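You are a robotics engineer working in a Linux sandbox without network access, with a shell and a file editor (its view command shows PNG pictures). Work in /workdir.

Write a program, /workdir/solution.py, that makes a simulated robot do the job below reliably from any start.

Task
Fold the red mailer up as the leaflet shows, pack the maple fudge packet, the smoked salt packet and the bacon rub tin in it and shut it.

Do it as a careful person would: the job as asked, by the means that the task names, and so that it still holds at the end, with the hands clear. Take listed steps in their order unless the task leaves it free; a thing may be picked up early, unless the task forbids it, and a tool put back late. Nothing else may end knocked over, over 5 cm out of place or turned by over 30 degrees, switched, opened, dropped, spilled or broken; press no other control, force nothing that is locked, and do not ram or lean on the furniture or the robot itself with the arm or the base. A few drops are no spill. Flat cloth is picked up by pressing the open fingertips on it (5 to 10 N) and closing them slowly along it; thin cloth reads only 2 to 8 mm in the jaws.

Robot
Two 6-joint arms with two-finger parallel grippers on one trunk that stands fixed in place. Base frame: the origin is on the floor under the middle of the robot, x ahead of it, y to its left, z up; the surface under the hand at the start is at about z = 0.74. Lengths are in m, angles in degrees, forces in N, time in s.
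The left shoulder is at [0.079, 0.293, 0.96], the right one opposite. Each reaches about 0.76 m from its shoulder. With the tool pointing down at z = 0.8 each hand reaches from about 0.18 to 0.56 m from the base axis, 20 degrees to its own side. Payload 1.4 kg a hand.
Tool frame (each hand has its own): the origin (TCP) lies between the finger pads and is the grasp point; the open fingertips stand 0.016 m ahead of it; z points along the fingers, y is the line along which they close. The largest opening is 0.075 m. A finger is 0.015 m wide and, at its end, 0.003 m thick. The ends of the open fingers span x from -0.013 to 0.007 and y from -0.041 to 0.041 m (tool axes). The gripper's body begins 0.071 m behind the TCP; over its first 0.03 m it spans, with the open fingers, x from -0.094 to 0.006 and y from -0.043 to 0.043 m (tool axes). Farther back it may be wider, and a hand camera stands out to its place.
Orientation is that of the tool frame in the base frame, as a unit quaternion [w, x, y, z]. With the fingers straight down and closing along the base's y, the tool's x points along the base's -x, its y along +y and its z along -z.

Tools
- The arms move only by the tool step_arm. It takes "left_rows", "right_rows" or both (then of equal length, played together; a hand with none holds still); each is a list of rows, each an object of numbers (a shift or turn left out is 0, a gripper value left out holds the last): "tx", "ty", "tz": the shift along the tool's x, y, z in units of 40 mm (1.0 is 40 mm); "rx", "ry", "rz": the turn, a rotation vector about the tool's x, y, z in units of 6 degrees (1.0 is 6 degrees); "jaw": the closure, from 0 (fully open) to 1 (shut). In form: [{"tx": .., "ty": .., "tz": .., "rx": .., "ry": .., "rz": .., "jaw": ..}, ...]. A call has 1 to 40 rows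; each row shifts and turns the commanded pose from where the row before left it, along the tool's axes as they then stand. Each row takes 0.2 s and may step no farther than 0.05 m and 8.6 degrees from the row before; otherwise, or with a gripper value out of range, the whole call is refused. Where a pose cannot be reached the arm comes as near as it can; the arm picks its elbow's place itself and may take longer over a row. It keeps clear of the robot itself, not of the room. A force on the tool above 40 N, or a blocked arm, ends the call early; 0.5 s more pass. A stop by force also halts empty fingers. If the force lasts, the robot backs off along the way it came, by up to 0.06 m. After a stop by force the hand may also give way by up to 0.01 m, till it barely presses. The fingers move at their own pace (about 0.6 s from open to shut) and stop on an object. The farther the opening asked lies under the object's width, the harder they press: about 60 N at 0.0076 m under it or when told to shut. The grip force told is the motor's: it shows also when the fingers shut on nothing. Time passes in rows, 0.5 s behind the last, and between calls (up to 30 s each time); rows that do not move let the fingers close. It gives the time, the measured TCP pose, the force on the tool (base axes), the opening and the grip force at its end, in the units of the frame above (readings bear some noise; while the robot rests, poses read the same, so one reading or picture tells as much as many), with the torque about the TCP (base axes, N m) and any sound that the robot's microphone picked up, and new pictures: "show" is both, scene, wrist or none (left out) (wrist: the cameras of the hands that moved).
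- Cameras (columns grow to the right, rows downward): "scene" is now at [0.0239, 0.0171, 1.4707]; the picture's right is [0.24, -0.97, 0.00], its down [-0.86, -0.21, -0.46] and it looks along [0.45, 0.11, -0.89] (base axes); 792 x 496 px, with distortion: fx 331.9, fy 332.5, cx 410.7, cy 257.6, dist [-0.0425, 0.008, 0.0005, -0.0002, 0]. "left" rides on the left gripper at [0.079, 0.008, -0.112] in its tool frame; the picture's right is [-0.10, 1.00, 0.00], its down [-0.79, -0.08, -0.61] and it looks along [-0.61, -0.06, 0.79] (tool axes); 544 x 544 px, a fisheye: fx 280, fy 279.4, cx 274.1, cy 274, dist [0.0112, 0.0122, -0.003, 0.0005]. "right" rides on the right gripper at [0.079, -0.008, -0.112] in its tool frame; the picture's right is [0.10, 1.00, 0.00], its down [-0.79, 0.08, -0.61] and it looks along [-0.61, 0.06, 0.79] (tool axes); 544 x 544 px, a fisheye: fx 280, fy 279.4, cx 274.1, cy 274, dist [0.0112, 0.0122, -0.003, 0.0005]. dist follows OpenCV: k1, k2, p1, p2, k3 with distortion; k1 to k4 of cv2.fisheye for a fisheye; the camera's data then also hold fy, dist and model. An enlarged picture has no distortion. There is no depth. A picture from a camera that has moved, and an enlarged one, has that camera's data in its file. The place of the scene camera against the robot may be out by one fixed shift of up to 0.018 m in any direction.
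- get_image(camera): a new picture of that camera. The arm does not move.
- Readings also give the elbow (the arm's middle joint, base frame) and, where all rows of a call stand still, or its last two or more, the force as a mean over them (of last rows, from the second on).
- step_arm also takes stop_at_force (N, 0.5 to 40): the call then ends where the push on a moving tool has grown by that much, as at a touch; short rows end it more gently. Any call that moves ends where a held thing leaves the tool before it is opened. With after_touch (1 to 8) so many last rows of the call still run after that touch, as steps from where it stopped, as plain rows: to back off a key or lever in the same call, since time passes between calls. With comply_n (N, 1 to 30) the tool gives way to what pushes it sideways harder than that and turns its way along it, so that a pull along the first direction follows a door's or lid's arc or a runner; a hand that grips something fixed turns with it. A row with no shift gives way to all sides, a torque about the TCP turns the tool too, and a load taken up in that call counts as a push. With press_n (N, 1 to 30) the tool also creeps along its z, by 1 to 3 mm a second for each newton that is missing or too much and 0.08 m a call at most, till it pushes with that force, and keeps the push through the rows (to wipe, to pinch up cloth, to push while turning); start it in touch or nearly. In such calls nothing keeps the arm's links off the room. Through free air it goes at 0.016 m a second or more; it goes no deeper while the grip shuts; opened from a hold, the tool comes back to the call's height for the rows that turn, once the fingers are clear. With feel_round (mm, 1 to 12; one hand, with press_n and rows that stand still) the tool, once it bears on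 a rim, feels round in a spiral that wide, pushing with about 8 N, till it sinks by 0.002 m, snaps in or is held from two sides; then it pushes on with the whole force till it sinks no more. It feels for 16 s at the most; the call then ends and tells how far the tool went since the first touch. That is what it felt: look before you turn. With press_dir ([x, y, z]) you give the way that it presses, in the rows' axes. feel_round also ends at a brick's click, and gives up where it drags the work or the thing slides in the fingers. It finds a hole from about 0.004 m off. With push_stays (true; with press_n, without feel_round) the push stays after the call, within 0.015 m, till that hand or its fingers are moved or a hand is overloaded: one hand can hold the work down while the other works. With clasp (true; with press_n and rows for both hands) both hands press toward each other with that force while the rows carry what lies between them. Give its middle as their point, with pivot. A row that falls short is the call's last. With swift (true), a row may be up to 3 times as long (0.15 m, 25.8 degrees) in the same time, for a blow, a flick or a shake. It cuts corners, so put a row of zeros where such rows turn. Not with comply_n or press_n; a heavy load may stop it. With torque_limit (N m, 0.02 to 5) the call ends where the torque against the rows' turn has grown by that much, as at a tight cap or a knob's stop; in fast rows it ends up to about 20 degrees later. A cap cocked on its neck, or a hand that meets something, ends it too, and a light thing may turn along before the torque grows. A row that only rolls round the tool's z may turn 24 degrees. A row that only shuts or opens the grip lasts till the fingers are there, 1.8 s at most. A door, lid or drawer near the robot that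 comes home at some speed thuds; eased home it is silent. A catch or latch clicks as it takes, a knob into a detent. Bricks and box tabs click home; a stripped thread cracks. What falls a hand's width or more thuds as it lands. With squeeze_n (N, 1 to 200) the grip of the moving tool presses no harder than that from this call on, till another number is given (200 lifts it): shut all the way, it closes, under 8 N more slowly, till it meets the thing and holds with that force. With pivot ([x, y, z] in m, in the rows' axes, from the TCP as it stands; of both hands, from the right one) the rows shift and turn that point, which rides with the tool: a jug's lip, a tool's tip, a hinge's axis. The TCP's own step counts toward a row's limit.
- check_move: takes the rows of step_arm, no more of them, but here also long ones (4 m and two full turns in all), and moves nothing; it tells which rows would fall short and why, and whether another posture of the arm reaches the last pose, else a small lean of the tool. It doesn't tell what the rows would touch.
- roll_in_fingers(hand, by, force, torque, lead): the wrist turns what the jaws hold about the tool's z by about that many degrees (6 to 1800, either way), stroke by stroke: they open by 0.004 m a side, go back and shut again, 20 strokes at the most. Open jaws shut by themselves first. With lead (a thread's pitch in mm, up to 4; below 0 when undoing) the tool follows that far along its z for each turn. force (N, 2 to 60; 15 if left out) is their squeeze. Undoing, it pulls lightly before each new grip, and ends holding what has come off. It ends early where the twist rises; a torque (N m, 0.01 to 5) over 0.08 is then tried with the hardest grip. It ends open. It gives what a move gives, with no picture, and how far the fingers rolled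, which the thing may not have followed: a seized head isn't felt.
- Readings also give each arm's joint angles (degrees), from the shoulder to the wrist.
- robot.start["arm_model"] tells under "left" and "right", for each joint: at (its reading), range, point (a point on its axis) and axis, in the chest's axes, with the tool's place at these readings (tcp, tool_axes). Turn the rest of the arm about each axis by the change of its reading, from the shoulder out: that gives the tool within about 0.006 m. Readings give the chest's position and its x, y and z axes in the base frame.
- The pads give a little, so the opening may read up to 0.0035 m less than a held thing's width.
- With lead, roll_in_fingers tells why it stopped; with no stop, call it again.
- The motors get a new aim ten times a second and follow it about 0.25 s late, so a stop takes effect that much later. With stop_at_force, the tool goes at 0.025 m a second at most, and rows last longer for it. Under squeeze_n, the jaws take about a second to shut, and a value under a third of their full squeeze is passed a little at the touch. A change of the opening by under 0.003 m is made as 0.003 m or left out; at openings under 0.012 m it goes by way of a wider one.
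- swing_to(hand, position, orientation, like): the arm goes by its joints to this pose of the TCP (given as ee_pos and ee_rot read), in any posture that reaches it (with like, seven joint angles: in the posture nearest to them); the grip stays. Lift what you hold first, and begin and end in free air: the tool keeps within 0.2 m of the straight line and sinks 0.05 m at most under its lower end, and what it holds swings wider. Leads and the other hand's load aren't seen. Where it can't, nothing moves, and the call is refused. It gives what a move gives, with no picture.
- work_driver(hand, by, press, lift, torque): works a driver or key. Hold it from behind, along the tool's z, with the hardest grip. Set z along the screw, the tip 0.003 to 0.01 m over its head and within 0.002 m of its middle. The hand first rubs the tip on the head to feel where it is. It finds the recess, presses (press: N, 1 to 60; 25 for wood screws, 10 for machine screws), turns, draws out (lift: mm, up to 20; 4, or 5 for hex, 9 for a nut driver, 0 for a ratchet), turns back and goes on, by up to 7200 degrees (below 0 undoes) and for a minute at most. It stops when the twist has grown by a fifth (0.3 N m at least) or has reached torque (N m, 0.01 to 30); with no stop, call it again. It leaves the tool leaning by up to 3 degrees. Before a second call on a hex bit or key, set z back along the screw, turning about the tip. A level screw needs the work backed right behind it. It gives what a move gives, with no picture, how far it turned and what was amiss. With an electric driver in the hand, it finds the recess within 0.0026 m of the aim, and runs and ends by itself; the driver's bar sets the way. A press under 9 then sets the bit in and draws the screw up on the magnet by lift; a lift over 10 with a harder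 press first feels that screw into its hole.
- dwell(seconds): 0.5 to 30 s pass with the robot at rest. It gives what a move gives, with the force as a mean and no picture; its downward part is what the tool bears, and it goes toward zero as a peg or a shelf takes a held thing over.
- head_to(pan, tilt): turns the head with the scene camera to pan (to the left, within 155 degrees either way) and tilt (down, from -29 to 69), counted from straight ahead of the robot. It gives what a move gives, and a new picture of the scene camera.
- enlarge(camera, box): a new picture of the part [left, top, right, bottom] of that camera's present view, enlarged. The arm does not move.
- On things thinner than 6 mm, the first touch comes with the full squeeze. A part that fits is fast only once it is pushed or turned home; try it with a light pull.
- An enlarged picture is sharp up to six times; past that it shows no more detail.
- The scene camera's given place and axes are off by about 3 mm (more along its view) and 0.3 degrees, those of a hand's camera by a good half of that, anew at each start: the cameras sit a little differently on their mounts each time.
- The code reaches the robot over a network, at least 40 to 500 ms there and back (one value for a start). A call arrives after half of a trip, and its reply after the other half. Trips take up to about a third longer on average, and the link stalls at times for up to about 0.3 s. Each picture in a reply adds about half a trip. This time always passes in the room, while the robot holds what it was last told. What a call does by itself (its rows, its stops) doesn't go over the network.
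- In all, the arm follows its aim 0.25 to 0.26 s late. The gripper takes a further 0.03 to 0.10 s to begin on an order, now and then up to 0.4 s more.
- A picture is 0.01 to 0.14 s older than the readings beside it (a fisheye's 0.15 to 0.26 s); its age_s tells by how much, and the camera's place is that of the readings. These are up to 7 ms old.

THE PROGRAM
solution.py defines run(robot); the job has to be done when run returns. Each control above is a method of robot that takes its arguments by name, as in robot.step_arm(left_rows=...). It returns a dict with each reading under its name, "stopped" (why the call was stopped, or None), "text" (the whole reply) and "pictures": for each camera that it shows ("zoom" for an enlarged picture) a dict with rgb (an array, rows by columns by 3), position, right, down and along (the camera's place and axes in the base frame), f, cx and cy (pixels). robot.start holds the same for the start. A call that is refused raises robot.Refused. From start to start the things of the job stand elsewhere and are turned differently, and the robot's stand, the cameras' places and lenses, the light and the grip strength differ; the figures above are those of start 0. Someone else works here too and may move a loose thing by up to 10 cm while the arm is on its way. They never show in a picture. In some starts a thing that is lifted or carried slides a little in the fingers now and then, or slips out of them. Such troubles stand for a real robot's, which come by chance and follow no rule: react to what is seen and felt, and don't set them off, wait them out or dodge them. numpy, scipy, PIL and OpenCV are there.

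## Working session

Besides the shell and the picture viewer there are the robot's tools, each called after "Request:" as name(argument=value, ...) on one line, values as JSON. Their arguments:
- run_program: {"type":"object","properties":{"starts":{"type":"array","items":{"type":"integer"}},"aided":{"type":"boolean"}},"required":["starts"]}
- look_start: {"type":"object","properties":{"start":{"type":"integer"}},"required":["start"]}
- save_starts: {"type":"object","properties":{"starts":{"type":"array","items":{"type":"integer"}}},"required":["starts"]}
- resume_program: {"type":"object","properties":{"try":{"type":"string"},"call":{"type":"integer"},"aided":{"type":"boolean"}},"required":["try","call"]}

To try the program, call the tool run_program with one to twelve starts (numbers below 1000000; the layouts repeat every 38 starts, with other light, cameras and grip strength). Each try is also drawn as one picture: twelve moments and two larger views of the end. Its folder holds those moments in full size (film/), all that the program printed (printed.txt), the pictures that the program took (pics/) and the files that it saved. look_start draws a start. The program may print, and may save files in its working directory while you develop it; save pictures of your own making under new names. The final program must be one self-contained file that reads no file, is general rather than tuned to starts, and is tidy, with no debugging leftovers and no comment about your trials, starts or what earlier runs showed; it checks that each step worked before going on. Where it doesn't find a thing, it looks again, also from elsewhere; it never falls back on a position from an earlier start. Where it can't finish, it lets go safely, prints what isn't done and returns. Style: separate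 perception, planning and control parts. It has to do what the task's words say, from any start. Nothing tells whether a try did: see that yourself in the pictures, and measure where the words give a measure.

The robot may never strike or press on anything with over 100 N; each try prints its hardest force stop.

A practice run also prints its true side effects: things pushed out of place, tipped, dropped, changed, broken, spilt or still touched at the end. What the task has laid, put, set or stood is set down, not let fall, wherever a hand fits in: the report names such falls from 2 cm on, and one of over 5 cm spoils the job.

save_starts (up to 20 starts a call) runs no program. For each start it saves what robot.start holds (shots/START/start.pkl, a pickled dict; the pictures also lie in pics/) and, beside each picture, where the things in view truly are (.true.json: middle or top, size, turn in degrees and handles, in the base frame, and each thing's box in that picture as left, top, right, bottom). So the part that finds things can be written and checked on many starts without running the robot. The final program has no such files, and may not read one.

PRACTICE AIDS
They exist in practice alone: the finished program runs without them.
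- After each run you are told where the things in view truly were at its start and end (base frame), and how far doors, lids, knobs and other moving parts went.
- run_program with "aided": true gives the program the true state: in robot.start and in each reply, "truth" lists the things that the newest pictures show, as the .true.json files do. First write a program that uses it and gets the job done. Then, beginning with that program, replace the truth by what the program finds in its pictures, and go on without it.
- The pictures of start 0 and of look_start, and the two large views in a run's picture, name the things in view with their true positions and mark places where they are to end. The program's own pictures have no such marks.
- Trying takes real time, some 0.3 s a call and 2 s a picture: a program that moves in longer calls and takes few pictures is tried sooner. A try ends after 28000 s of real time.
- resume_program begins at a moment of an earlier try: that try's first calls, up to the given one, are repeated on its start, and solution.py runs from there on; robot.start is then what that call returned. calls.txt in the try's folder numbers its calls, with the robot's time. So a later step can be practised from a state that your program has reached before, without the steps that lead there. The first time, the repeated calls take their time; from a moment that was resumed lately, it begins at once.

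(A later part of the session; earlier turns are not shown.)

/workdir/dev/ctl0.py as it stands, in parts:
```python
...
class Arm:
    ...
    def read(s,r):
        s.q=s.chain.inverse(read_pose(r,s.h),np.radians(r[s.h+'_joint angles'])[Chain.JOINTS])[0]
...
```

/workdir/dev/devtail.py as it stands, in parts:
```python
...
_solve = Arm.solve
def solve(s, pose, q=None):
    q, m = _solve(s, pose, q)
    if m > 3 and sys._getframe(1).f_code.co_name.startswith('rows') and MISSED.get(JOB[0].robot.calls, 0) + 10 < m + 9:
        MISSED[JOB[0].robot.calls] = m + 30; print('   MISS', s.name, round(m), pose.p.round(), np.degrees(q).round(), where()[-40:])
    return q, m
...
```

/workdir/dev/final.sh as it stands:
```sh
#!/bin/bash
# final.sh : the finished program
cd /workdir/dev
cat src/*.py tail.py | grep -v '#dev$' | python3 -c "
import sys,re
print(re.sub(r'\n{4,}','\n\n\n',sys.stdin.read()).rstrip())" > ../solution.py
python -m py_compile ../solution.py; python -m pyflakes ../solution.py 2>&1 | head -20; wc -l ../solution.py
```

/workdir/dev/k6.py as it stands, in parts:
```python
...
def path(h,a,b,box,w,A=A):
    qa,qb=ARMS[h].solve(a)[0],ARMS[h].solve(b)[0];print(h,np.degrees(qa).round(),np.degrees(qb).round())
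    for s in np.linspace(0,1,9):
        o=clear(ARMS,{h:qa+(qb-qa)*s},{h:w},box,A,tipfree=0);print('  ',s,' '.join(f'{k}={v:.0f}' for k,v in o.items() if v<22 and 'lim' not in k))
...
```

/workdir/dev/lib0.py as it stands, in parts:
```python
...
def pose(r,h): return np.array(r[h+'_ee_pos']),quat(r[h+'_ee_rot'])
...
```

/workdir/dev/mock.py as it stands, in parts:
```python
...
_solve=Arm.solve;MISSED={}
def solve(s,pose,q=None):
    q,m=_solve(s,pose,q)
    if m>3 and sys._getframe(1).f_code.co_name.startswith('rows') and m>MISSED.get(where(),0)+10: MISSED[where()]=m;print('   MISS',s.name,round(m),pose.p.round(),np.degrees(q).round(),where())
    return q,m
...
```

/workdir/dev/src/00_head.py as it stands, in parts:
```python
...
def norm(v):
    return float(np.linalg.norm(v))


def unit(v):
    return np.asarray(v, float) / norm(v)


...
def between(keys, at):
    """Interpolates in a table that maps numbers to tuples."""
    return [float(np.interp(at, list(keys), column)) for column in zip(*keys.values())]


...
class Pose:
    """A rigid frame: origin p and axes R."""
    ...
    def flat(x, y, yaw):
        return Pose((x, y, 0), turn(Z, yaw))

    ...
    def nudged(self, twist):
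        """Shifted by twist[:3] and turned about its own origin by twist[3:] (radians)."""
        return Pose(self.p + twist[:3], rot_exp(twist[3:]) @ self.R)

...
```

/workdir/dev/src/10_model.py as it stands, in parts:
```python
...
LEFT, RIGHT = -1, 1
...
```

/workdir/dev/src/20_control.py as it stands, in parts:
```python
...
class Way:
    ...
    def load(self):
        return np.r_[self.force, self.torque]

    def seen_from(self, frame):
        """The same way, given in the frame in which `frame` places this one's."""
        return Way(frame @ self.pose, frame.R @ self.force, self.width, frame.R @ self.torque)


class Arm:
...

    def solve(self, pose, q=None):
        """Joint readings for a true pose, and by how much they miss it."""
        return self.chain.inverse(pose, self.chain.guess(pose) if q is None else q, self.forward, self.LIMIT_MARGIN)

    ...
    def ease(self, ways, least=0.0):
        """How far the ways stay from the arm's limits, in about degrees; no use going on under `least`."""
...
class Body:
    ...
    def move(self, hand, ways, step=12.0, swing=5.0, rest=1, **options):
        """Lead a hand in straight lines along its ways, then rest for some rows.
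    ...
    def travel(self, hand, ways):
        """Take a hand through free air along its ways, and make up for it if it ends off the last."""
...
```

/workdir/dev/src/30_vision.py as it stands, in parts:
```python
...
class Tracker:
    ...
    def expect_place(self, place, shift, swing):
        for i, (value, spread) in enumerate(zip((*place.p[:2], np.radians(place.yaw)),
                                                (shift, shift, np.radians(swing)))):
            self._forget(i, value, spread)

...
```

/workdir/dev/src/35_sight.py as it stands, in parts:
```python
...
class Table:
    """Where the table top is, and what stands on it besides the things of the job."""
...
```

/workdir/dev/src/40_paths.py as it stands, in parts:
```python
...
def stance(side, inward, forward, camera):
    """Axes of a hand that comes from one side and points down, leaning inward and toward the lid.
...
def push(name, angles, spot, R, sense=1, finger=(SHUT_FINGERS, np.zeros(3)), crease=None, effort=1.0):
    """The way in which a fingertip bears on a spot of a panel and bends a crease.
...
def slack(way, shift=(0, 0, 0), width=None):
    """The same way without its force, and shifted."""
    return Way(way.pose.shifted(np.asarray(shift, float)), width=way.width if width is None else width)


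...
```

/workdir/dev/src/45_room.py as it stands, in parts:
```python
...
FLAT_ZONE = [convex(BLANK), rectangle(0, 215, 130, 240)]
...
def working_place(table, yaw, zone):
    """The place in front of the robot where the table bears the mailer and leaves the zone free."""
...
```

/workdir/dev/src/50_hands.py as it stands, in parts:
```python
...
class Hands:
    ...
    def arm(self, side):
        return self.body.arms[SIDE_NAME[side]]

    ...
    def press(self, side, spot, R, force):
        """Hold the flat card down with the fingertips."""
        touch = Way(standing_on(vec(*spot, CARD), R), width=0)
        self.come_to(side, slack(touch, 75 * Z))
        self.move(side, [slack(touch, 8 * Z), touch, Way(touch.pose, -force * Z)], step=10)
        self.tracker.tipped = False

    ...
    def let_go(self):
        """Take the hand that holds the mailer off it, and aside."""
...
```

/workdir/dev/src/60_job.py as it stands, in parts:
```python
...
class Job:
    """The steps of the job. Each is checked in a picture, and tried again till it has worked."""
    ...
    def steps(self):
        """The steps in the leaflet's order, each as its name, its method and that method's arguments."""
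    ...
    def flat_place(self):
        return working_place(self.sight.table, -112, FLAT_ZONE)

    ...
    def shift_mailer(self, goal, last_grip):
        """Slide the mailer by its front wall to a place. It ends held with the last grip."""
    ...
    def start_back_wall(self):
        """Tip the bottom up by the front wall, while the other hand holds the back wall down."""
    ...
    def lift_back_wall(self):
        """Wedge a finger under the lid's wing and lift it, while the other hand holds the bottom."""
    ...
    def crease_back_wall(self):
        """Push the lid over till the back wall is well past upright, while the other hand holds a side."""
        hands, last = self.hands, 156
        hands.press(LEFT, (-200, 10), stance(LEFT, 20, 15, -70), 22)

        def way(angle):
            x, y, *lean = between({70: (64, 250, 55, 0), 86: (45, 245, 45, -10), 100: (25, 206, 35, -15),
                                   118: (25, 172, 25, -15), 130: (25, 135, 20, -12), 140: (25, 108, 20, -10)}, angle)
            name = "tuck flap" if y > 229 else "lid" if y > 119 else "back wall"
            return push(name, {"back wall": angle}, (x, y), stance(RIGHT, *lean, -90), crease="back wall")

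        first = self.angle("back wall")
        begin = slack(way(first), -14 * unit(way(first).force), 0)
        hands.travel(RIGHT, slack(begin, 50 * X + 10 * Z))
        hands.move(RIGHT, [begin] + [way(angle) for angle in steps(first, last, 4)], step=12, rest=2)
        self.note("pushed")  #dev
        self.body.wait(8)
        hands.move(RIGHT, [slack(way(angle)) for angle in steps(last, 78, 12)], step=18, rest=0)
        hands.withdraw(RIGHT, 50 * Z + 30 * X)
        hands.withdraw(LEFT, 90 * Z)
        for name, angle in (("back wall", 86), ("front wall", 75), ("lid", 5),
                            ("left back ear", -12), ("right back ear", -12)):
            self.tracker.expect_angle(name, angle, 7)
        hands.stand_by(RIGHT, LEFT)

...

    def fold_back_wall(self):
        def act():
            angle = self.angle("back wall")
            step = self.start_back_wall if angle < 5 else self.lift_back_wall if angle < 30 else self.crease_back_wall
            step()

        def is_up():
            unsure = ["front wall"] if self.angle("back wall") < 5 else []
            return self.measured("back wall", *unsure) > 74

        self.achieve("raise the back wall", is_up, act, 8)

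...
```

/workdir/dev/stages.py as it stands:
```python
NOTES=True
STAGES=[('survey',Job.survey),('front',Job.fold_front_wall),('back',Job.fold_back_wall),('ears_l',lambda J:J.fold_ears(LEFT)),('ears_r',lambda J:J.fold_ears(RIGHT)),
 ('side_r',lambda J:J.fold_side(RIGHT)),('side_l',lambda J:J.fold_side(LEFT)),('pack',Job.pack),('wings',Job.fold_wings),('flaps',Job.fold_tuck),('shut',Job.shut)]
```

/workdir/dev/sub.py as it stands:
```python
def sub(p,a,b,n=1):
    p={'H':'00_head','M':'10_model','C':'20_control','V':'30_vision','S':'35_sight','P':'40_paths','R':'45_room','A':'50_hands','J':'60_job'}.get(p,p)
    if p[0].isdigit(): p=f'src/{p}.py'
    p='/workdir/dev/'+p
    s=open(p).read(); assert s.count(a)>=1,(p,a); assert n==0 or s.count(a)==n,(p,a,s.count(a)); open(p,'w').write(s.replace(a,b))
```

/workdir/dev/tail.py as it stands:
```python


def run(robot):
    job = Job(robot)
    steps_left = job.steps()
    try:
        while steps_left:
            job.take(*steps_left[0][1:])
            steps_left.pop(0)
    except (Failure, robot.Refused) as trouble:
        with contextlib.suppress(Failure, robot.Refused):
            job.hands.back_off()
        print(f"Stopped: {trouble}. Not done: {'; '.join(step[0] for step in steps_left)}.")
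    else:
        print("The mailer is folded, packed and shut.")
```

```bash
cd /workdir/dev; grep -n "^def \|^class \|^[A-Z_]* = " src/40_paths.py; grep -n "def ear_way" -B14 -A10 src/40_paths.py; grep -n "LIMIT_MARGIN\|\.solve(" src/*.py | grep -v linalg; python - <<'EOF'
import cv2,numpy as np
P='/workdir/runs/083_start817/'
ims=[cv2.imread(P+f) for f in ('film/06_191s.png','pics/116_scene.png','pics/112_zoom.png','pics/117_zoom.png')]
ims=[cv2.resize(i,(640,400)) for i in ims]
cv2.imwrite('/workdir/view/s817.png',np.vstack([np.hstack(ims[:2]),np.hstack(ims[2:])]))
EOF
```

```text
5:def stance(side, inward, forward, camera):
16:def finger_edges():
23:FINGER = finger_edges()
24:SHUT_FINGERS = np.vstack([FINGER, FINGER * [1, -1, 1]])
27:def one_finger(R, toward, width):
33:def standing_on(point, R):
38:def push(name, angles, spot, R, sense=1, finger=(SHUT_FINGERS, np.zeros(3)), crease=None, effort=1.0):
53:def slack(way, shift=(0, 0, 0), width=None):
58:class FrontGrip:
97:def front_grips():
101:class Fingertip:
111:def fingertips():
116:class Grasp:
128:SLOTS = {FUDGE: vec(-54, 4, CARD), TIN: vec(51, -5, CARD), SALT: vec(-4, 2, CARD)}
131:def headings(item):
135:def packing_grasps(item):
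140:def packing_place(item, grasp, spot):
148:EAR_STANCES = {
155:def ear_way(side, wall, stances, angles, angle):
161:def outer_wall_way(side, angle):
168:def roll_way(side, outer, roll, effort=1.0):
180:def righting_way(side, outer, effort, reach=132):
187:def squeezing_way(side, width, height=25.0, down=0.0, twist=0.0):
192:def seating_way(side, y, down):
197:def wall_top_way(side):
205:def wing_way(side, angles, angle):
213:def lid_pinch(side, name, angles, width=None, back=0.0):
221:def bending_way(side, name, angles, effort):
229:def tucking_way(side, at_rest, lid, tuck, reach):
242:def corner_way(side, angles, lid, width):
250:def lid_way(side, lid, effort):
141-    """How an item is let down on a spot: beside a wall it leans a little, so that the fingers clear that."""
142-    tilt = -13 * spot[0] / 54
143-    return Pose(spot + item.width / 2 * abs(sin(tilt)) * Z, turn(Y, tilt) @ turn(Z, -90 - grasp.heading))
144-
145-
146-# How a hand stands while it swings an ear. The lid's wing hangs over a back ear, so that this
147-# takes two strokes: one from behind the wing and one from in front of it.
148-EAR_STANCES = {
149-    "front": {30: (30, 0, 0), 90: (30, 9, 0), 130: (30, 9, 0), 160: (30, 4, 0)},
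150-    "back, flat": {0: (56, 0, -90)},
151-    "back": {40: (42, 30, 30), 70: (42, 22, 22), 125: (38, 25, 15), 160: (35, 30, 20)},
152-}
153-
154-
155:def ear_way(side, wall, stances, angles, angle):
156-    """The shut fingers swing an ear inward. A back ear is pushed low down, to spare its wall."""
157-    name, y = part(side, f"{wall} ear"), -92 if wall == "front" else np.interp(angle, [100, 140], [75, 69])
158-    return push(name, {**angles, name: angle}, (side * 135, y), stance(side, *between(stances, angle)), effort=0.65)
159-
160-
161-def outer_wall_way(side, angle):
162-    """The shut fingers lift a side's three panels by their far end."""
163-    x, *lean = between({10: (216, 52, 0), 45: (205, 52, 10), 90: (195, 35, 20)}, angle)
164-    crease = part(side, "outer wall")
165-    return push(part(side, "inner wall"), {crease: angle}, (side * x, -8), stance(side, *lean, -90), crease=crease)
src/20_control.py:33:    LIMIT_MARGIN, MOST_BEND, MOST_LAG = np.radians(2.0), np.radians(13.5), 138.0
src/20_control.py:80:        return self.chain.inverse(pose, self.chain.guess(pose) if q is None else q, self.forward, self.LIMIT_MARGIN)
src/20_control.py:117:            q, miss = self.solve(way.pose, q)
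src/20_control.py:138:                q = self.solve(pose.nudged(twist * share), self.goal_q)[0]
src/20_control.py:149:            first, last = self.goal_q, self.solve(way.pose)[0]
src/45_room.py:128:        first, last = arm.goal_q, arm.solve(way.pose)[0]
src/45_room.py:139:            return arm.solve(pose.shifted(shift))[0]
src/45_room.py:158:            centres, radii = arm.spheres(arm.solve(way.pose)[0], way.width)
```

View /workdir/view/s817.png

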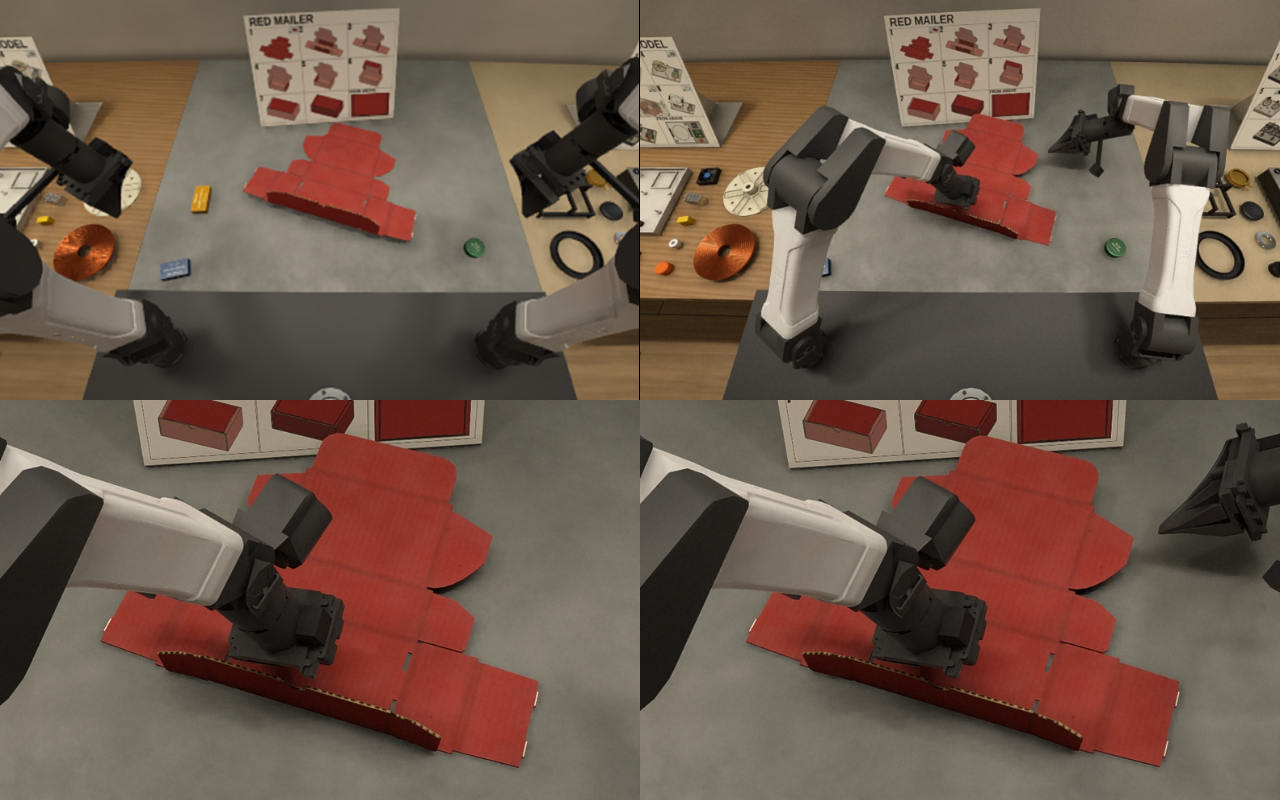

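```bash
cd /workdir/dev; cat > ed9.py <<'EOF'
from sub import sub
sub('C','''    LIMIT_MARGIN, MOST_BEND, MOST_LAG = np.radians(2.0), np.radians(13.5), 138.0
''','''    LIMIT_MARGIN, MOST_BEND, MOST_LAG = np.radians(2.0), np.radians(13.5), 138.0
    MOVING_MARGIN = np.radians([2, 2, 16, 2, 2, 2])  # with a straight elbow, friction reads as a force that stops it
''')
sub('C','''    def solve(self, pose, q=None):''','''    def solve(self, pose, q=None, margin=LIMIT_MARGIN):''')
sub('C','''self.forward, self.LIMIT_MARGIN)''','''self.forward, margin)''')
sub('C','''q = self.solve(pose.nudged(twist * share), self.goal_q)[0]''','''q = self.solve(pose.nudged(twist * share), self.goal_q, self.MOVING_MARGIN)[0]''')
sub('C','''first, last = self.goal_q, self.solve(way.pose)[0]''','''first, last = self.goal_q, self.solve(way.pose, margin=self.MOVING_MARGIN)[0]''')
sub('P','''# How a hand stands while it swings an ear.''','''def creasing_way(angle):
    """The right hand's shut fingers push the lid over, and so bend the back wall up."""
    x, y, *lean = between({70: (64, 250, 55, 0), 86: (45, 245, 45, -10), 100: (25, 206, 35, -15),
                           118: (25, 172, 25, -15), 130: (25, 135, 20, -12), 140: (25, 108, 20, -10)}, angle)
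    name = "tuck flap" if y > 229 else "lid" if y > 119 else "back wall"
    return push(name, {"back wall": angle}, (x, y), stance(RIGHT, *lean, -90), crease="back wall")


# How a hand stands while it swings an ear.''')
sub('J','''        hands.press(LEFT, (-200, 10), stance(LEFT, 20, 15, -70), 22)

        def way(angle):
            x, y, *lean = between({70: (64, 250, 55, 0), 86: (45, 245, 45, -10), 100: (25, 206, 35, -15),
                                   118: (25, 172, 25, -15), 130: (25, 135, 20, -12), 140: (25, 108, 20, -10)}, angle)
            name = "tuck flap" if y > 229 else "lid" if y > 119 else "back wall"
            return push(name, {"back wall": angle}, (x, y), stance(RIGHT, *lean, -90), crease="back wall")

        first = self.angle("back wall")
        begin = slack(way(first), -14 * unit(way(first).force), 0)
        hands.travel(RIGHT, slack(begin, 50 * X + 10 * Z))
        hands.move(RIGHT, [begin] + [way(angle) for angle in steps(first, last, 4)], step=12, rest=2)
''','''        hands.press(LEFT, (-200, 10), stance(LEFT, 20, 15, -70), 22)
        first = self.angle("back wall")
        begin = slack(creasing_way(first), -14 * unit(creasing_way(first).force), 0)
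        hands.travel(RIGHT, slack(begin, 50 * X + 10 * Z))
        hands.move(RIGHT, [begin] + [creasing_way(angle) for angle in steps(first, last, 4)], step=12, rest=2)
''')
sub('J','''[slack(way(angle)) for angle in steps(last, 78, 12)]''','''[slack(creasing_way(angle)) for angle in steps(last, 78, 12)]''')
sub('J','''    def fold_back_wall(self):
        def act():
            angle = self.angle("back wall")
            step = self.start_back_wall if angle < 5 else self.lift_back_wall if angle < 30 else self.crease_back_wall
            step()
''','''    def lid_has_strayed(self):
        """Whether the mailer has left its place, so that the right hand hardly reaches the far end of the lid."""
        place, farthest = self.tracker.place, creasing_way(max(self.angle("back wall"), 38))
        return norm(place.p - self.flat_place().p) > 15 and self.hands.arm(RIGHT).ease([farthest.seen_from(place)]) < 5

    def fold_back_wall(self):
        def act():
            if self.angle("back wall") < 5:
                self.start_back_wall()
            elif self.lid_has_strayed():
                self.shift_mailer(self.flat_place(), self.MAIN_GRIP)
                self.hands.let_go()
            elif self.angle("back wall") < 30:
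                self.lift_back_wall()
            else:
                self.crease_back_wall()
''')
EOF
python ed9.py
sed -i 's/^def solve(s,pose,q=None):/def solve(s,pose,q=None,margin=Arm.LIMIT_MARGIN):/; s/q,m=_solve(s,pose,q)/q,m=_solve(s,pose,q,margin)/' mock.py
sed -i 's/^def solve(s, pose, q=None):/def solve(s, pose, q=None, margin=Arm.LIMIT_MARGIN):/; s/q, m = _solve(s, pose, q)/q, m = _solve(s, pose, q, margin)/' devtail.py
cat > mock_extra.py <<'EOF'
_sb=Job.start_back_wall
def sb(J):
    _sb(J);print('  flat place',J.flat_place().p);J.tracker.expect_place(Pose.flat(428,7,-106),3,1)
Job.start_back_wall=sb
EOF
timeout 100 python mock.py 19 19 2>&1 | head -12; rm mock_extra.py
(timeout 200 python mock.py 17 20 23 25 27 28 > m0.txt 2>&1 &) ; timeout 200 python mock.py 29 30 31 32 33 34 > m1.txt 2>&1; sleep 3; cat m0.txt m1.txt | grep -v "^\["
```

```text
#### 19
[2 7s] park maple fudge packet [489. 308.   0.] -33 -> [428. 352.   0.] 0
   journey left 1 -2 [23. 23.]
[11 27s] bite grip -1 32 ease 12 R[-10.   0.   0.]
[39 115s] carried 1 32 6 to [400.  -0.   0.] -112
  flat place [400.   0.   0.]
[56 175s] carried 1 32 3 to [400.  -0.   0.] -112
   journey right 1 -2 [170.  41.]
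[84 283s] carried 1 50 4 to [400.   0.   0.] -90
   journey right 1 -2 [170.  24.]
   journey left 1 -2 [170.  24.]
   journey left 2 -2 [21. 19.]
#### 17
   journey left 1 -2 [23. 23.]
   journey right 1 -2 [170.  41.]
   journey right 1 -2 [170.  24.]
   journey left 1 -2 [170.  24.]
   journey left 2 -2 [21. 19.]
   journey left 1 -6 [ 42. 170.]
   journey right 1 -2 [16. 16.]
   journey right 2 -2 [21. 20.]
   journey right 1 -5 [ 42. 170.]
   journey left 2 -2 [21. 17.]
   journey left 1 -1 [ 43. 170.]
   journey left 1 -2 [170.  11.]
   hold_down [0. 0. 0.]
end 302 calls 938s cpu 11
#### 20
   journey left 1 -2 [23. 23.]
   journey left 1 -2 [23. 23.]
   journey right 1 -4 [170.  41.]
   journey right 1 -2 [170.  24.]
   journey left 1 -2 [170.  24.]
   journey left 2 -2 [21. 19.]
   journey left 1 -6 [ 42. 170.]
   journey right 1 -2 [16. 16.]
   journey right 2 -2 [21. 20.]
   journey right 1 -5 [ 42. 170.]
   journey left 2 -2 [21. 17.]
   journey left 1 -2 [ 43. 170.]
   journey left 1 -2 [170.  11.]
   hold_down [0. 0. 0.]
end 311 calls 958s cpu 12
#### 23
   journey left 1 -2 [23. 23.]
   journey right 1 -2 [23. 23.]
   journey right 1 -2 [170.  41.]
   journey right 1 -2 [170.  24.]
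   journey left 1 -2 [170.  24.]
   journey left 2 -2 [21. 19.]
   journey left 1 -6 [ 42. 170.]
   journey right 2 -2 [21. 20.]
   journey right 1 -5 [ 42. 170.]
   journey left 2 -2 [21. 17.]
   journey left 1 -1 [ 43. 170.]
   journey left 1 -2 [170.  11.]
   hold_down [0. 0. 0.]
end 310 calls 968s cpu 12
#### 25
   journey left 1 -2 [23. 23.]
   MISS left 15 [522.  80. 116.] [ 20.  65.  29.  86.  60. -93.] fold_back_wall>start_back_wall>withdraw>move>move
   journey right 1 -6 [170.  41.]
   journey right 1 -2 [170.  24.]
   journey left 1 -2 [170.  24.]
   journey left 1 -2 [16. 16.]
   journey left 2 -2 [21. 19.]
   journey left 1 -6 [ 42. 170.]
   journey right 2 -2 [21. 20.]
   journey right 1 -5 [ 42. 170.]
   journey left 2 -2 [21. 17.]
   journey left 1 -1 [ 43. 170.]
   journey left 1 -2 [170.  11.]
   hold_down [0. 0. 0.]
end 306 calls 953s cpu 13
#### 27
   journey left 1 -2 [23. 23.]
   journey right 1 -2 [23. 23.]
   journey right 1 -2 [170.  41.]
   journey right 1 -2 [170.  24.]
   journey left 1 -2 [170.  24.]
   journey left 2 -2 [21. 19.]
   journey left 1 -6 [ 42. 170.]
   journey right 2 -2 [21. 20.]
   journey right 1 -5 [ 42. 170.]
   journey left 2 -2 [21. 17.]
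   journey left 1 -1 [ 43. 170.]
   journey left 1 -2 [170.  11.]
   hold_down [ 0.  0. -0.]
end 311 calls 956s cpu 11
#### 28
   journey left 1 -2 [23. 23.]
   journey right 1 0 [23. 23.]
   journey right 2 -5 [170.  41.]
   journey right 1 -2 [170.  24.]
   journey left 1 -2 [170.  24.]
   journey left 2 -2 [21. 19.]
   journey left 1 -6 [ 42. 170.]
   journey right 2 -2 [21. 20.]
   journey right 1 -5 [ 42. 170.]
   journey left 1 -2 [23. 23.]
   journey left 2 -2 [21. 17.]
   journey left 1 -2 [ 43. 170.]
   journey left 1 -2 [170.  11.]
   hold_down [0. 0. 0.]
end 311 calls 962s cpu 12
#### 29
   journey left 1 -2 [23. 23.]
   journey left 2 -2 [23. 23.]
   journey right 1 -2 [170.  41.]
   journey right 1 -2 [170.  24.]
   journey left 1 -2 [170.  24.]
   journey left 2 -2 [21. 19.]
   journey left 1 -6 [ 42. 170.]
   journey right 1 -2 [21. 20.]
   journey right 1 -5 [ 42. 170.]
   journey left 2 -2 [21. 17.]
   journey left 1 -2 [ 43. 170.]
   journey left 1 -2 [170.  11.]
   hold_down [ 0.  0. -0.]
end 302 calls 942s cpu 7
#### 30
   journey left 1 -2 [23. 23.]
   journey left 1 -2 [23. 23.]
   journey right 1 -2 [170.  41.]
   journey right 1 -2 [170.  24.]
   journey left 1 -2 [170.  24.]
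   journey left 2 -2 [21. 19.]
   journey left 1 -6 [ 42. 170.]
   journey right 2 -2 [21. 20.]
   journey right 1 -5 [ 42. 170.]
   journey left 2 -2 [21. 17.]
   journey left 1 -1 [ 43. 170.]
   journey left 1 -2 [170.  11.]
   hold_down [0. 0. 0.]
end 309 calls 961s cpu 8
#### 31
   journey right 1 -2 [170.  41.]
   journey right 1 -2 [170.  24.]
   journey left 1 -2 [170.  24.]
   journey left 2 -2 [21. 19.]
   journey left 1 -6 [ 42. 170.]
   journey right 2 -2 [21. 20.]
   journey right 1 -5 [ 42. 170.]
   journey left 2 -2 [21. 17.]
   journey left 1 -2 [ 43. 170.]
   journey left 1 -2 [170.  11.]
   hold_down [-0. -0.  0.]
end 300 calls 938s cpu 19
#### 32
   journey left 1 -2 [23. 23.]
   journey right 1 -2 [ 22. 170.]
   journey right 1 -13 [170.  41.]
   journey right 1 -2 [170.  24.]
   journey left 1 -2 [170.  24.]
   journey left 2 -2 [21. 19.]
   journey left 1 -6 [ 42. 170.]
   journey right 1 -1 [21. 20.]
   journey right 1 -5 [ 42. 170.]
   journey left 1 -2 [170.  -7.]
   journey left 1 -1 [-5. 19.]
   journey left 2 -2 [21. 17.]
   journey left 1 -1 [ 43. 170.]
   journey left 1 -2 [170.  11.]
   hold_down [0. 0. 0.]
end 306 calls 953s cpu 13
#### 33
   journey right 1 -2 [23. 23.]
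   journey left 1 -2 [ 25. 170.]
   journey right 1 -2 [170.  41.]
   journey right 1 -2 [170.  24.]
   journey left 1 -2 [170.  24.]
   journey left 2 -2 [21. 19.]
   journey left 1 -6 [ 42. 170.]
   journey right 2 -2 [21. 20.]
   journey right 1 -5 [ 42. 170.]
   journey left 2 -2 [21. 17.]
   journey left 1 -1 [ 43. 170.]
   journey left 1 -2 [170.  15.]
   journey left 1 -2 [170.  11.]
   hold_down [-0. -0.  0.]
end 302 calls 940s cpu 11
#### 34
   journey left 1 -2 [19. 19.]
   journey right 1 -2 [170.  41.]
   journey right 1 -2 [170.  24.]
   journey left 1 -2 [170.  24.]
   journey left 2 -2 [21. 19.]
   journey left 1 -6 [ 42. 170.]
   journey right 2 -2 [21. 20.]
   journey right 1 -5 [ 42. 170.]
   journey left 2 -2 [21. 17.]
   journey left 1 -2 [ 43. 170.]
   journey left 1 -2 [170.  11.]
   hold_down [0. 0. 0.]
end 302 calls 943s cpu 13
```

```bash
cd /workdir/dev; cat > t817c.py <<'EOF'
import sys,glob,pickle,time
exec(open('t817.py').read().split('def way(angle)')[0])
seen={}
for f in sorted(glob.glob('/workdir/runs/0[6-8]*/c_survey.pkl'))+sorted(glob.glob('/workdir/runs/05[3-9]*/c_survey.pkl')):
    n=int(f.split('start')[1].split('/')[0])%38
    if n in seen: continue
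    t=Table.__new__(Table);vars(t).update(pickle.load(open(f,'rb'))['table'])
    t0=time.time();p=working_place(t,-112,FLAT_ZONE);seen[n]=(p.p[:2].tolist(),round(arm.ease([creasing_way(38).seen_from(p)])),round(time.time()-t0,2))
print(sorted(seen.items()))
EOF
python t817c.py | tail -1
```

```text
[(0, ([400.0, 0.0], 24, 0.03)), (1, ([370.0, 0.0], 30, 0.03)), (2, ([320.0, 0.0], 30, 0.03)), (3, ([360.0, 0.0], 30, 0.03)), (4, ([400.0, 0.0], 24, 0.03)), (5, ([400.0, 0.0], 24, 0.02)), (6, ([400.0, 0.0], 24, 0.02)), (7, ([400.0, 0.0], 24, 0.02)), (8, ([400.0, 0.0], 24, 0.02)), (9, ([400.0, 0.0], 24, 0.03)), (10, ([400.0, 0.0], 24, 0.02)), (11, ([400.0, 0.0], 24, 0.03)), (12, ([400.0, 0.0], 24, 0.02)), (13, ([400.0, 0.0], 24, 0.03)), (14, ([405.0, 0.0], 23, 0.02)), (15, ([375.0, 0.0], 29, 0.03)), (16, ([370.0, 0.0], 30, 0.03)), (17, ([400.0, 0.0], 24, 0.04)), (18, ([395.0, 0.0], 25, 0.03)), (19, ([400.0, 0.0], 24, 0.04)), (20, ([405.0, 0.0], 23, 0.03)), (21, ([390.0, 0.0], 26, 0.03)), (22, ([400.0, 0.0], 24, 0.03)), (23, ([400.0, 0.0], 24, 0.03)), (24, ([400.0, 0.0], 24, 0.03)), (25, ([410.0, 0.0], 22, 0.03)), (26, ([370.0, 0.0], 30, 0.02)), (27, ([400.0, 0.0], 24, 0.03)), (28, ([375.0, 0.0], 29, 0.03)), (29, ([400.0, 0.0], 24, 0.03)), (30, ([390.0, 0.0], 26, 0.03)), (31, ([400.0, 0.0], 24, 0.03)), (32, ([365.0, 0.0], 30, 0.03)), (33, ([400.0, 0.0], 24, 0.03)), (34, ([400.0, 0.0], 24, 0.03)), (35, ([400.0, 0.0], 24, 0.03)), (36, ([360.0, 0.0], 30, 0.03)), (37, ([400.0, 0.0], 24, 0.03))]
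```

```bash
cd /workdir/dev; echo "Arm.MOVING_MARGIN=Arm.LIMIT_MARGIN" > mock_extra.py; timeout 100 python mock.py 25 25 2>&1 | grep -m3 "MISS\|end"; rm mock_extra.py; ./final.sh 2>/dev/null; awk 'length>120' ../solution.py; diff final_083.py ../solution.py; cp ../solution.py final_084.py; python -c "
import sys;sys.path.insert(0,'/workdir');import solution;print(solution.Job.lid_has_strayed, solution.creasing_way(40).force)"; grep -n "#dev\|print(" ../solution.py
```

```text
   MISS left 15 [522.  80. 116.] [ 20.  65.  29.  86.  60. -93.] fold_back_wall>start_back_wall>withdraw>move>move
end 306 calls 953s cpu 11
   MISS left 15 [522.  80. 116.] [ 20.  65.  29.  86.  60. -93.] fold_back_wall>start_back_wall>withdraw>move>move
python3.13: No module named pyflakes
2583 ../solution.py
357a358
>     MOVING_MARGIN = np.radians([2, 2, 16, 2, 2, 2])  # with a straight elbow, friction reads as a force that stops it
402c403
<     def solve(self, pose, q=None):
---
>     def solve(self, pose, q=None, margin=LIMIT_MARGIN):
404c405
<         return self.chain.inverse(pose, self.chain.guess(pose) if q is None else q, self.forward, self.LIMIT_MARGIN)
---
>         return self.chain.inverse(pose, self.chain.guess(pose) if q is None else q, self.forward, margin)
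462c463
<                 q = self.solve(pose.nudged(twist * share), self.goal_q)[0]
---
>                 q = self.solve(pose.nudged(twist * share), self.goal_q, self.MOVING_MARGIN)[0]
473c474
<             first, last = self.goal_q, self.solve(way.pose)[0]
---
>             first, last = self.goal_q, self.solve(way.pose, margin=self.MOVING_MARGIN)[0]
1380a1382,1389
> def creasing_way(angle):
>     """The right hand's shut fingers push the lid over, and so bend the back wall up."""
>     x, y, *lean = between({70: (64, 250, 55, 0), 86: (45, 245, 45, -10), 100: (25, 206, 35, -15),
>                            118: (25, 172, 25, -15), 130: (25, 135, 20, -12), 140: (25, 108, 20, -10)}, angle)
>     name = "tuck flap" if y > 229 else "lid" if y > 119 else "back wall"
>     return push(name, {"back wall": angle}, (x, y), stance(RIGHT, *lean, -90), crease="back wall")
> 
> 
2112,2118d2120
< 
<         def way(angle):
<             x, y, *lean = between({70: (64, 250, 55, 0), 86: (45, 245, 45, -10), 100: (25, 206, 35, -15),
<                                    118: (25, 172, 25, -15), 130: (25, 135, 20, -12), 140: (25, 108, 20, -10)}, angle)
<             name = "tuck flap" if y > 229 else "lid" if y > 119 else "back wall"
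<             return push(name, {"back wall": angle}, (x, y), stance(RIGHT, *lean, -90), crease="back wall")
< 
2120c2122
<         begin = slack(way(first), -14 * unit(way(first).force), 0)
---
>         begin = slack(creasing_way(first), -14 * unit(creasing_way(first).force), 0)
2122c2124
<         hands.move(RIGHT, [begin] + [way(angle) for angle in steps(first, last, 4)], step=12, rest=2)
---
>         hands.move(RIGHT, [begin] + [creasing_way(angle) for angle in steps(first, last, 4)], step=12, rest=2)
2124c2126
<         hands.move(RIGHT, [slack(way(angle)) for angle in steps(last, 78, 12)], step=18, rest=0)
---
>         hands.move(RIGHT, [slack(creasing_way(angle)) for angle in steps(last, 78, 12)], step=18, rest=0)
2134a2137,2141
>     def lid_has_strayed(self):
>         """Whether the mailer has left its place, so that the right hand hardly reaches the far end of the lid."""
>         place, farthest = self.tracker.place, creasing_way(max(self.angle("back wall"), 38))
>         return norm(place.p - self.flat_place().p) > 15 and self.hands.arm(RIGHT).ease([farthest.seen_from(place)]) < 5
> 
2137,2139c2144,2152
<             angle = self.angle("back wall")
<             step = self.start_back_wall if angle < 5 else self.lift_back_wall if angle < 30 else self.crease_back_wall
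<             step()
---
>             if self.angle("back wall") < 5:
>                 self.start_back_wall()
>             elif self.lid_has_strayed():
>                 self.shift_mailer(self.flat_place(), self.MAIN_GRIP)
>                 self.hands.let_go()
>             elif self.angle("back wall") < 30:
>                 self.lift_back_wall()
>             else:
>                 self.crease_back_wall()
<function Job.lid_has_strayed at 0x7fb25a6fc400> [ 0.         -1.13967738  1.35821461]
1907:            print(f"Beginning a step again: {failure}")
1927:                print(f"While trying to {aim}: {setback}")
2581:        print(f"Stopped: {trouble}. Not done: {'; '.join(step[0] for step in steps_left)}.")
2583:        print("The mailer is folded, packed and shut.")
```

Request:
run_program(starts=[817,827,828,829,830,831,832,833,834,835,836,837])

```text
start 817: the program ran to its end; ended at 1098 s after 449 calls; force stops 0; side effects: none; picture: runs/084_start817/film.png
truly, at the start (base frame, m): red mailer middle [0.332, 0.019, 0.741], turned -75.0 degrees; maple fudge packet middle [0.489, 0.308, 0.749], turned -33.0 degrees; red mailer inside top [0.336, 0.02, 0.743], turned -75.0 degrees; smoked salt packet middle [0.237, 0.378, 0.749], turned 104.0 degrees; bacon rub tin middle [0.297, -0.361, 0.749], turned 33.0 degrees; red mailer left wall top middle [0.289, 0.178, 0.741], turned to 0.0 degrees (shut 90.0, open 0.0); red mailer left inner wall middle [0.281, 0.211, 0.741], turned to 0.0 degrees (shut 90.0, open 0.0); red mailer left back ear middle [0.385, 0.157, 0.741], turned to 0.0 degrees (shut 90.0, open 0.0); red mailer left outer wall middle [0.298, 0.144, 0.741], turned to -0.0 degrees (shut 90.0, open 0.0);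 red mailer left lid wing middle [0.472, 0.17, 0.741], turned to 0.0 degrees (shut 90.0, open 0.0); red mailer left front ear middle [0.217, 0.112, 0.741], turned to -0.0 degrees (shut 90.0, open 0.0); red mailer right front ear middle [0.28, -0.12, 0.741], turned to -0.0 degrees (shut 90.0, open 0.0); red mailer front wall middle [0.247, -0.004, 0.741], turned to 0.0 degrees (shut 90.0, open 0.0); red mailer right outer wall middle [0.366, -0.107, 0.741], turned to -0.0 degrees (shut 90.0, open 0.0); red mailer back wall middle [0.417, 0.041, 0.741], turned to -0.0 degrees (shut 90.0, open 0.0); red mailer right wall top middle [0.375, -0.141, 0.741], turned to 0.0 degrees (shut 90.0, open 0.0)
truly, at the end (base frame, m): red mailer middle [0.408, 0.009, 0.741], turned -83.0 degrees; maple fudge packet middle [0.404, 0.066, 0.752], turned 4.0 degrees; red mailer inside top [0.412, 0.009, 0.743], turned -83.0 degrees; smoked salt packet middle [0.408, 0.02, 0.752], turned -172.0 degrees; bacon rub tin middle [0.404, -0.044, 0.752], turned 41.0 degrees; copper coil middle [0.279, 0.619, 0.757], turned -90.0 degrees; coil rest middle [0.279, 0.619, 0.747], turned -90.0 degrees; large drip ring middle [0.279, -0.624, 0.746], turned -90.0 degrees; pan support middle [0.459, -0.631, 0.767], turned -90.0 degrees; coil carrier middle [0.464, 0.619, 0.752], turned -78.0 degrees; red mailer right wall top middle [0.419, -0.086, 0.805], turned to 87.5 degrees (shut 90.0, open 0.0); red mailer left wall top middle [0.396, 0.104, 0.805], turned to 87.8 degrees (shut 90.0, open 0.0); red mailer right front ear middle [0.388, -0.089, 0.772], turned to 89.5 degrees (shut 90.0, open 0.0); red mailer right outer wall middle [0.42, -0.089, 0.773], turned to 89.6 degrees (shut 90.0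, open 0.0); red mailer left front ear middle [0.365, 0.1, 0.772], turned to 89.5 degrees (shut 90.0, open 0.0); red mailer left outer wall middle [0.396, 0.107, 0.773], turned to 89.6 degrees (shut 90.0, open 0.0)
truly, parts that move: red mailer left wall top turns from 90 (shut) to 0 (open) degrees: 0 at the start, -0.4 to 97.9 on the way, 87.8 at the end; red mailer left inner wall turns from 90 (shut) to 0 (open) degrees: 0 at the start, 0 to 109.5 on the way, 91.5 at the end; red mailer left back ear turns from 90 (shut) to 0 (open) degrees: 0 at the start, -22 to 160.7 on the way, 89.5 at the end; red mailer left outer wall turns from 90 (shut) to 0 (open) degrees: -0 at the start, -0.1 to 90.4 on the way, 89.6 at the end; red mailer left lid wing turns from 90 (shut) to 0 (open) degrees: 0 at the start, 0 to 163 on the way, 94.8 at the end; red mailer left front ear turns from 90 (shut) to 0 (open) degrees: -0 at the start, -14.9 to 159.6 on the way, 89.5 at the end; red mailer right front ear turns from 90 (shut) to 0 (open) degrees: -0 at the start, -14.9 to 162.7 on the way, 89.5 at the end; red mailer front wall turns from 90 (shut) to 0 (open) degrees: 0 at the start, 0 to 143.5 on the way, 89.4 at the end
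While trying to fold the left side: the wall is not rolled round the ears
The mailer is folded, packed and shut.

start 827: the program ran to its end; ended at 976 s after 409 calls; force stops 0; side effects: none; picture: runs/084_start827/film.png
truly, at the start (base frame, m): red mailer middle [0.392, -0.039, 0.742], turned -98.0 degrees; maple fudge packet middle [0.499, 0.243, 0.749], turned -135.0 degrees; red mailer inside top [0.395, -0.039, 0.743], turned -98.0 degrees; smoked salt packet middle [0.251, 0.134, 0.749], turned -158.0 degrees; bacon rub tin middle [0.313, -0.333, 0.749], turned -151.0 degrees; red mailer left inner wall middle [0.419, 0.159, 0.742], turned to 0.0 degrees (shut 90.0, open 0.0); red mailer left wall top middle [0.414, 0.125, 0.742], turned to 0.0 degrees (shut 90.0, open 0.0); red mailer left front ear middle [0.322, 0.092, 0.742], turned to -0.0 degrees (shut 90.0, open 0.0); red mailer left outer wall middle [0.409, 0.09, 0.742], turned to -0.0 degrees (shut 90.0, open 0.0); red mailer right front ear middle [0.289, -0.146, 0.742], turned to -0.0 degrees (shut 90.0, open 0.0); red mailer right outer wall middle [0.374, -0.167, 0.742], turned to -0.0 degrees (shut 90.0, open 0.0); red mailer right wall top middle [0.369, -0.202, 0.742], turned to 0.0 degrees (shut 90.0, open 0.0); red mailer front wall middle [0.305, -0.027, 0.742], turned to 0.0 degrees (shut 90.0, open 0.0); red mailer right inner wall middle [0.364, -0.236, 0.742], turned to 0.0 degrees (shut 90.0, open 0.0); red mailer left back ear middle [0.494, 0.068, 0.742], turned to 0.0 degrees (shut 90.0, open 0.0); red mailer right back ear middle [0.461, -0.169, 0.741], turned to 0.0 degrees (shut 90.0, open 0.0)
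truly, at the end (base frame, m): red mailer middle [0.408, 0.006, 0.741], turned -87.0 degrees; maple fudge packet middle [0.408, 0.061, 0.752], turned -177.0 degrees; red mailer inside top [0.412, 0.006, 0.743], turned -87.0 degrees; smoked salt packet middle [0.406, 0.008, 0.752], turned -176.0 degrees; bacon rub tin middle [0.407, -0.048, 0.752], turned -60.0 degrees; copper coil middle [0.279, 0.569, 0.757], turned -90.0 degrees; coil rest middle [0.279, 0.569, 0.747], turned -90.0 degrees; coil carrier middle [0.464, 0.569, 0.752], turned -78.0 degrees; large drip ring middle [0.279, -0.674, 0.746], turned -90.0 degrees; red mailer left wall top middle [0.403, 0.101, 0.805], turned to 88.9 degrees (shut 90.0, open 0.0); red mailer right wall top middle [0.414, -0.089, 0.805], turned to 88.4 degrees (shut 90.0, open 0.0); red mailer left front ear middle [0.371, 0.099, 0.772], turned to 89.5 degrees (shut 90.0, open 0.0); red mailer left outer wall middle [0.403, 0.104, 0.773], turned to 89.6 degrees (shut 90.0, open 0.0); red mailer right outer wall middle [0.414, -0.093, 0.773], turned to 89.6 degrees (shut 90.0, open 0.0); red mailer left inner wall middle [0.403, 0.097, 0.774], turned to 90.4 degrees (shut 90.0, open 0.0); red mailer right inner wall middle [0.414, -0.086, 0.774], turned to 91.0 degrees (shut 90.0, open 0.0)
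truly, parts that move: red mailer left inner wall turns from 90 (shut) to 0 (open) degrees: 0 at the start, 0 to 105 on the way, 90.4 at the end; red mailer left wall top turns from 90 (shut) to 0 (open) degrees: 0 at the start, -0.6 to 97.3 on the way, 88.9 at the end; red mailer left front ear turns from 90 (shut) to 0 (open) degrees: -0 at the start, -18.5 to 161.5 on the way, 89.5 at the end; red mailer left outer wall turns from 90 (shut) to 0 (open) degrees: -0 at the start, -0.1 to 90.4 on the way, 89.6 at the end; red mailer right front ear turns from 90 (shut) to 0 (open) degrees: -0 at the start, -18.5 to 165.2 on the way, 89.5 at the end; red mailer right outer wall turns from 90 (shut) to 0 (open) degrees: -0 at the start, -0 to 90.4 on the way, 89.6 at the end; red mailer right wall top turns from 90 (shut) to 0 (open) degrees: 0 at the start, -0.1 to 94.2 on the way, 88.4 at the end; red mailer front wall turns from 90 (shut) to 0 (open) degrees: 0 at the start, 0 to 144.6 on the way, 89.4 at the end
The mailer is folded, packed and shut.

start 828: the program ran to its end; ended at 1094 s after 458 calls; force stops 0; side effects: none; picture: runs/084_start828/film.png
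truly, at the start (base frame, m): red mailer middle [0.34, 0.01, 0.741], turned -165.0 degrees; maple fudge packet middle [0.41, 0.182, 0.749], turned 19.0 degrees; red mailer inside top [0.341, 0.006, 0.743], turned -165.0 degrees; smoked salt packet middle [0.31, 0.228, 0.749], turned 86.0 degrees; bacon rub tin middle [0.281, -0.386, 0.749], turned -48.0 degrees; red mailer front wall middle [0.318, 0.095, 0.741], turned to 0.0 degrees (shut 90.0, open 0.0); red mailer right lid wing middle [0.279, -0.188, 0.741], turned to 0.0 degrees (shut 90.0, open 0.0); red mailer right back ear middle [0.247, -0.105, 0.741], turned to 0.0 degrees (shut 90.0, open 0.0); red mailer lid middle [0.386, -0.159, 0.741], turned to -0.0 degrees (shut 90.0, open 0.0); red mailer back wall middle [0.363, -0.075, 0.741], turned to -0.0 degrees (shut 90.0, open 0.0); red mailer right front ear middle [0.202, 0.062, 0.741], turned to -0.0 degrees (shut 90.0, open 0.0); red mailer left front ear middle [0.434, 0.125, 0.741], turned to -0.0 degrees (shut 90.0, open 0.0); red mailer tuck flap middle [0.407, -0.238, 0.741], turned to -0.0 degrees (shut 90.0, open 0.0); red mailer right outer wall middle [0.215, -0.024, 0.741], turned to -0.0 degrees (shut 90.0, open 0.0); red mailer right wall top middle [0.181, -0.033, 0.741], turned to -0.0 degrees (shut 90.0, open 0.0); red mailer right inner wall middle [0.148, -0.042, 0.741], turned to -0.0 degrees (shut 90.0, open 0.0)
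truly, at the end (base frame, m): red mailer middle [0.414, -0.01, 0.741], turned -92.0 degrees; maple fudge packet middle [0.415, 0.043, 0.752], turned -4.0 degrees; red mailer inside top [0.418, -0.01, 0.743], turned -92.0 degrees; smoked salt packet middle [0.412, -0.006, 0.752], turned 178.0 degrees; bacon rub tin middle [0.398, -0.062, 0.752], turned 5.0 degrees; copper coil middle [0.279, 0.519, 0.757], turned -90.0 degrees; coil rest middle [0.279, 0.519, 0.747], turned -90.0 degrees; coil carrier middle [0.464, 0.519, 0.752], turned -78.0 degrees; red mailer right wall top middle [0.41, -0.105, 0.805], turned to 88.6 degrees (shut 90.0, open 0.0); red mailer right front ear middle [0.378, -0.103, 0.772], turned to 89.5 degrees (shut 90.0, open 0.0); red mailer right outer wall middle [0.41, -0.108, 0.773], turned to 89.6 degrees (shut 90.0, open 0.0); red mailer left wall top middle [0.418, 0.085, 0.805], turned to 89.7 degrees (shut 90.0, open 0.0); red mailer left front ear middle [0.386, 0.087, 0.772], turned to 89.6 degrees (shut 90.0, open 0.0); red mailer right inner wall middle [0.41, -0.101, 0.774], turned to 90.8 degrees (shut 90.0, open 0.0); red mailer right lid wing middle [0.411, -0.094, 0.78], turned to 95.6 degrees (shut 90.0, open 0.0); red mailer left outer wall middle [0.418, 0.089, 0.773], turned to 89.6 degrees (shut 90.0, open 0.0)
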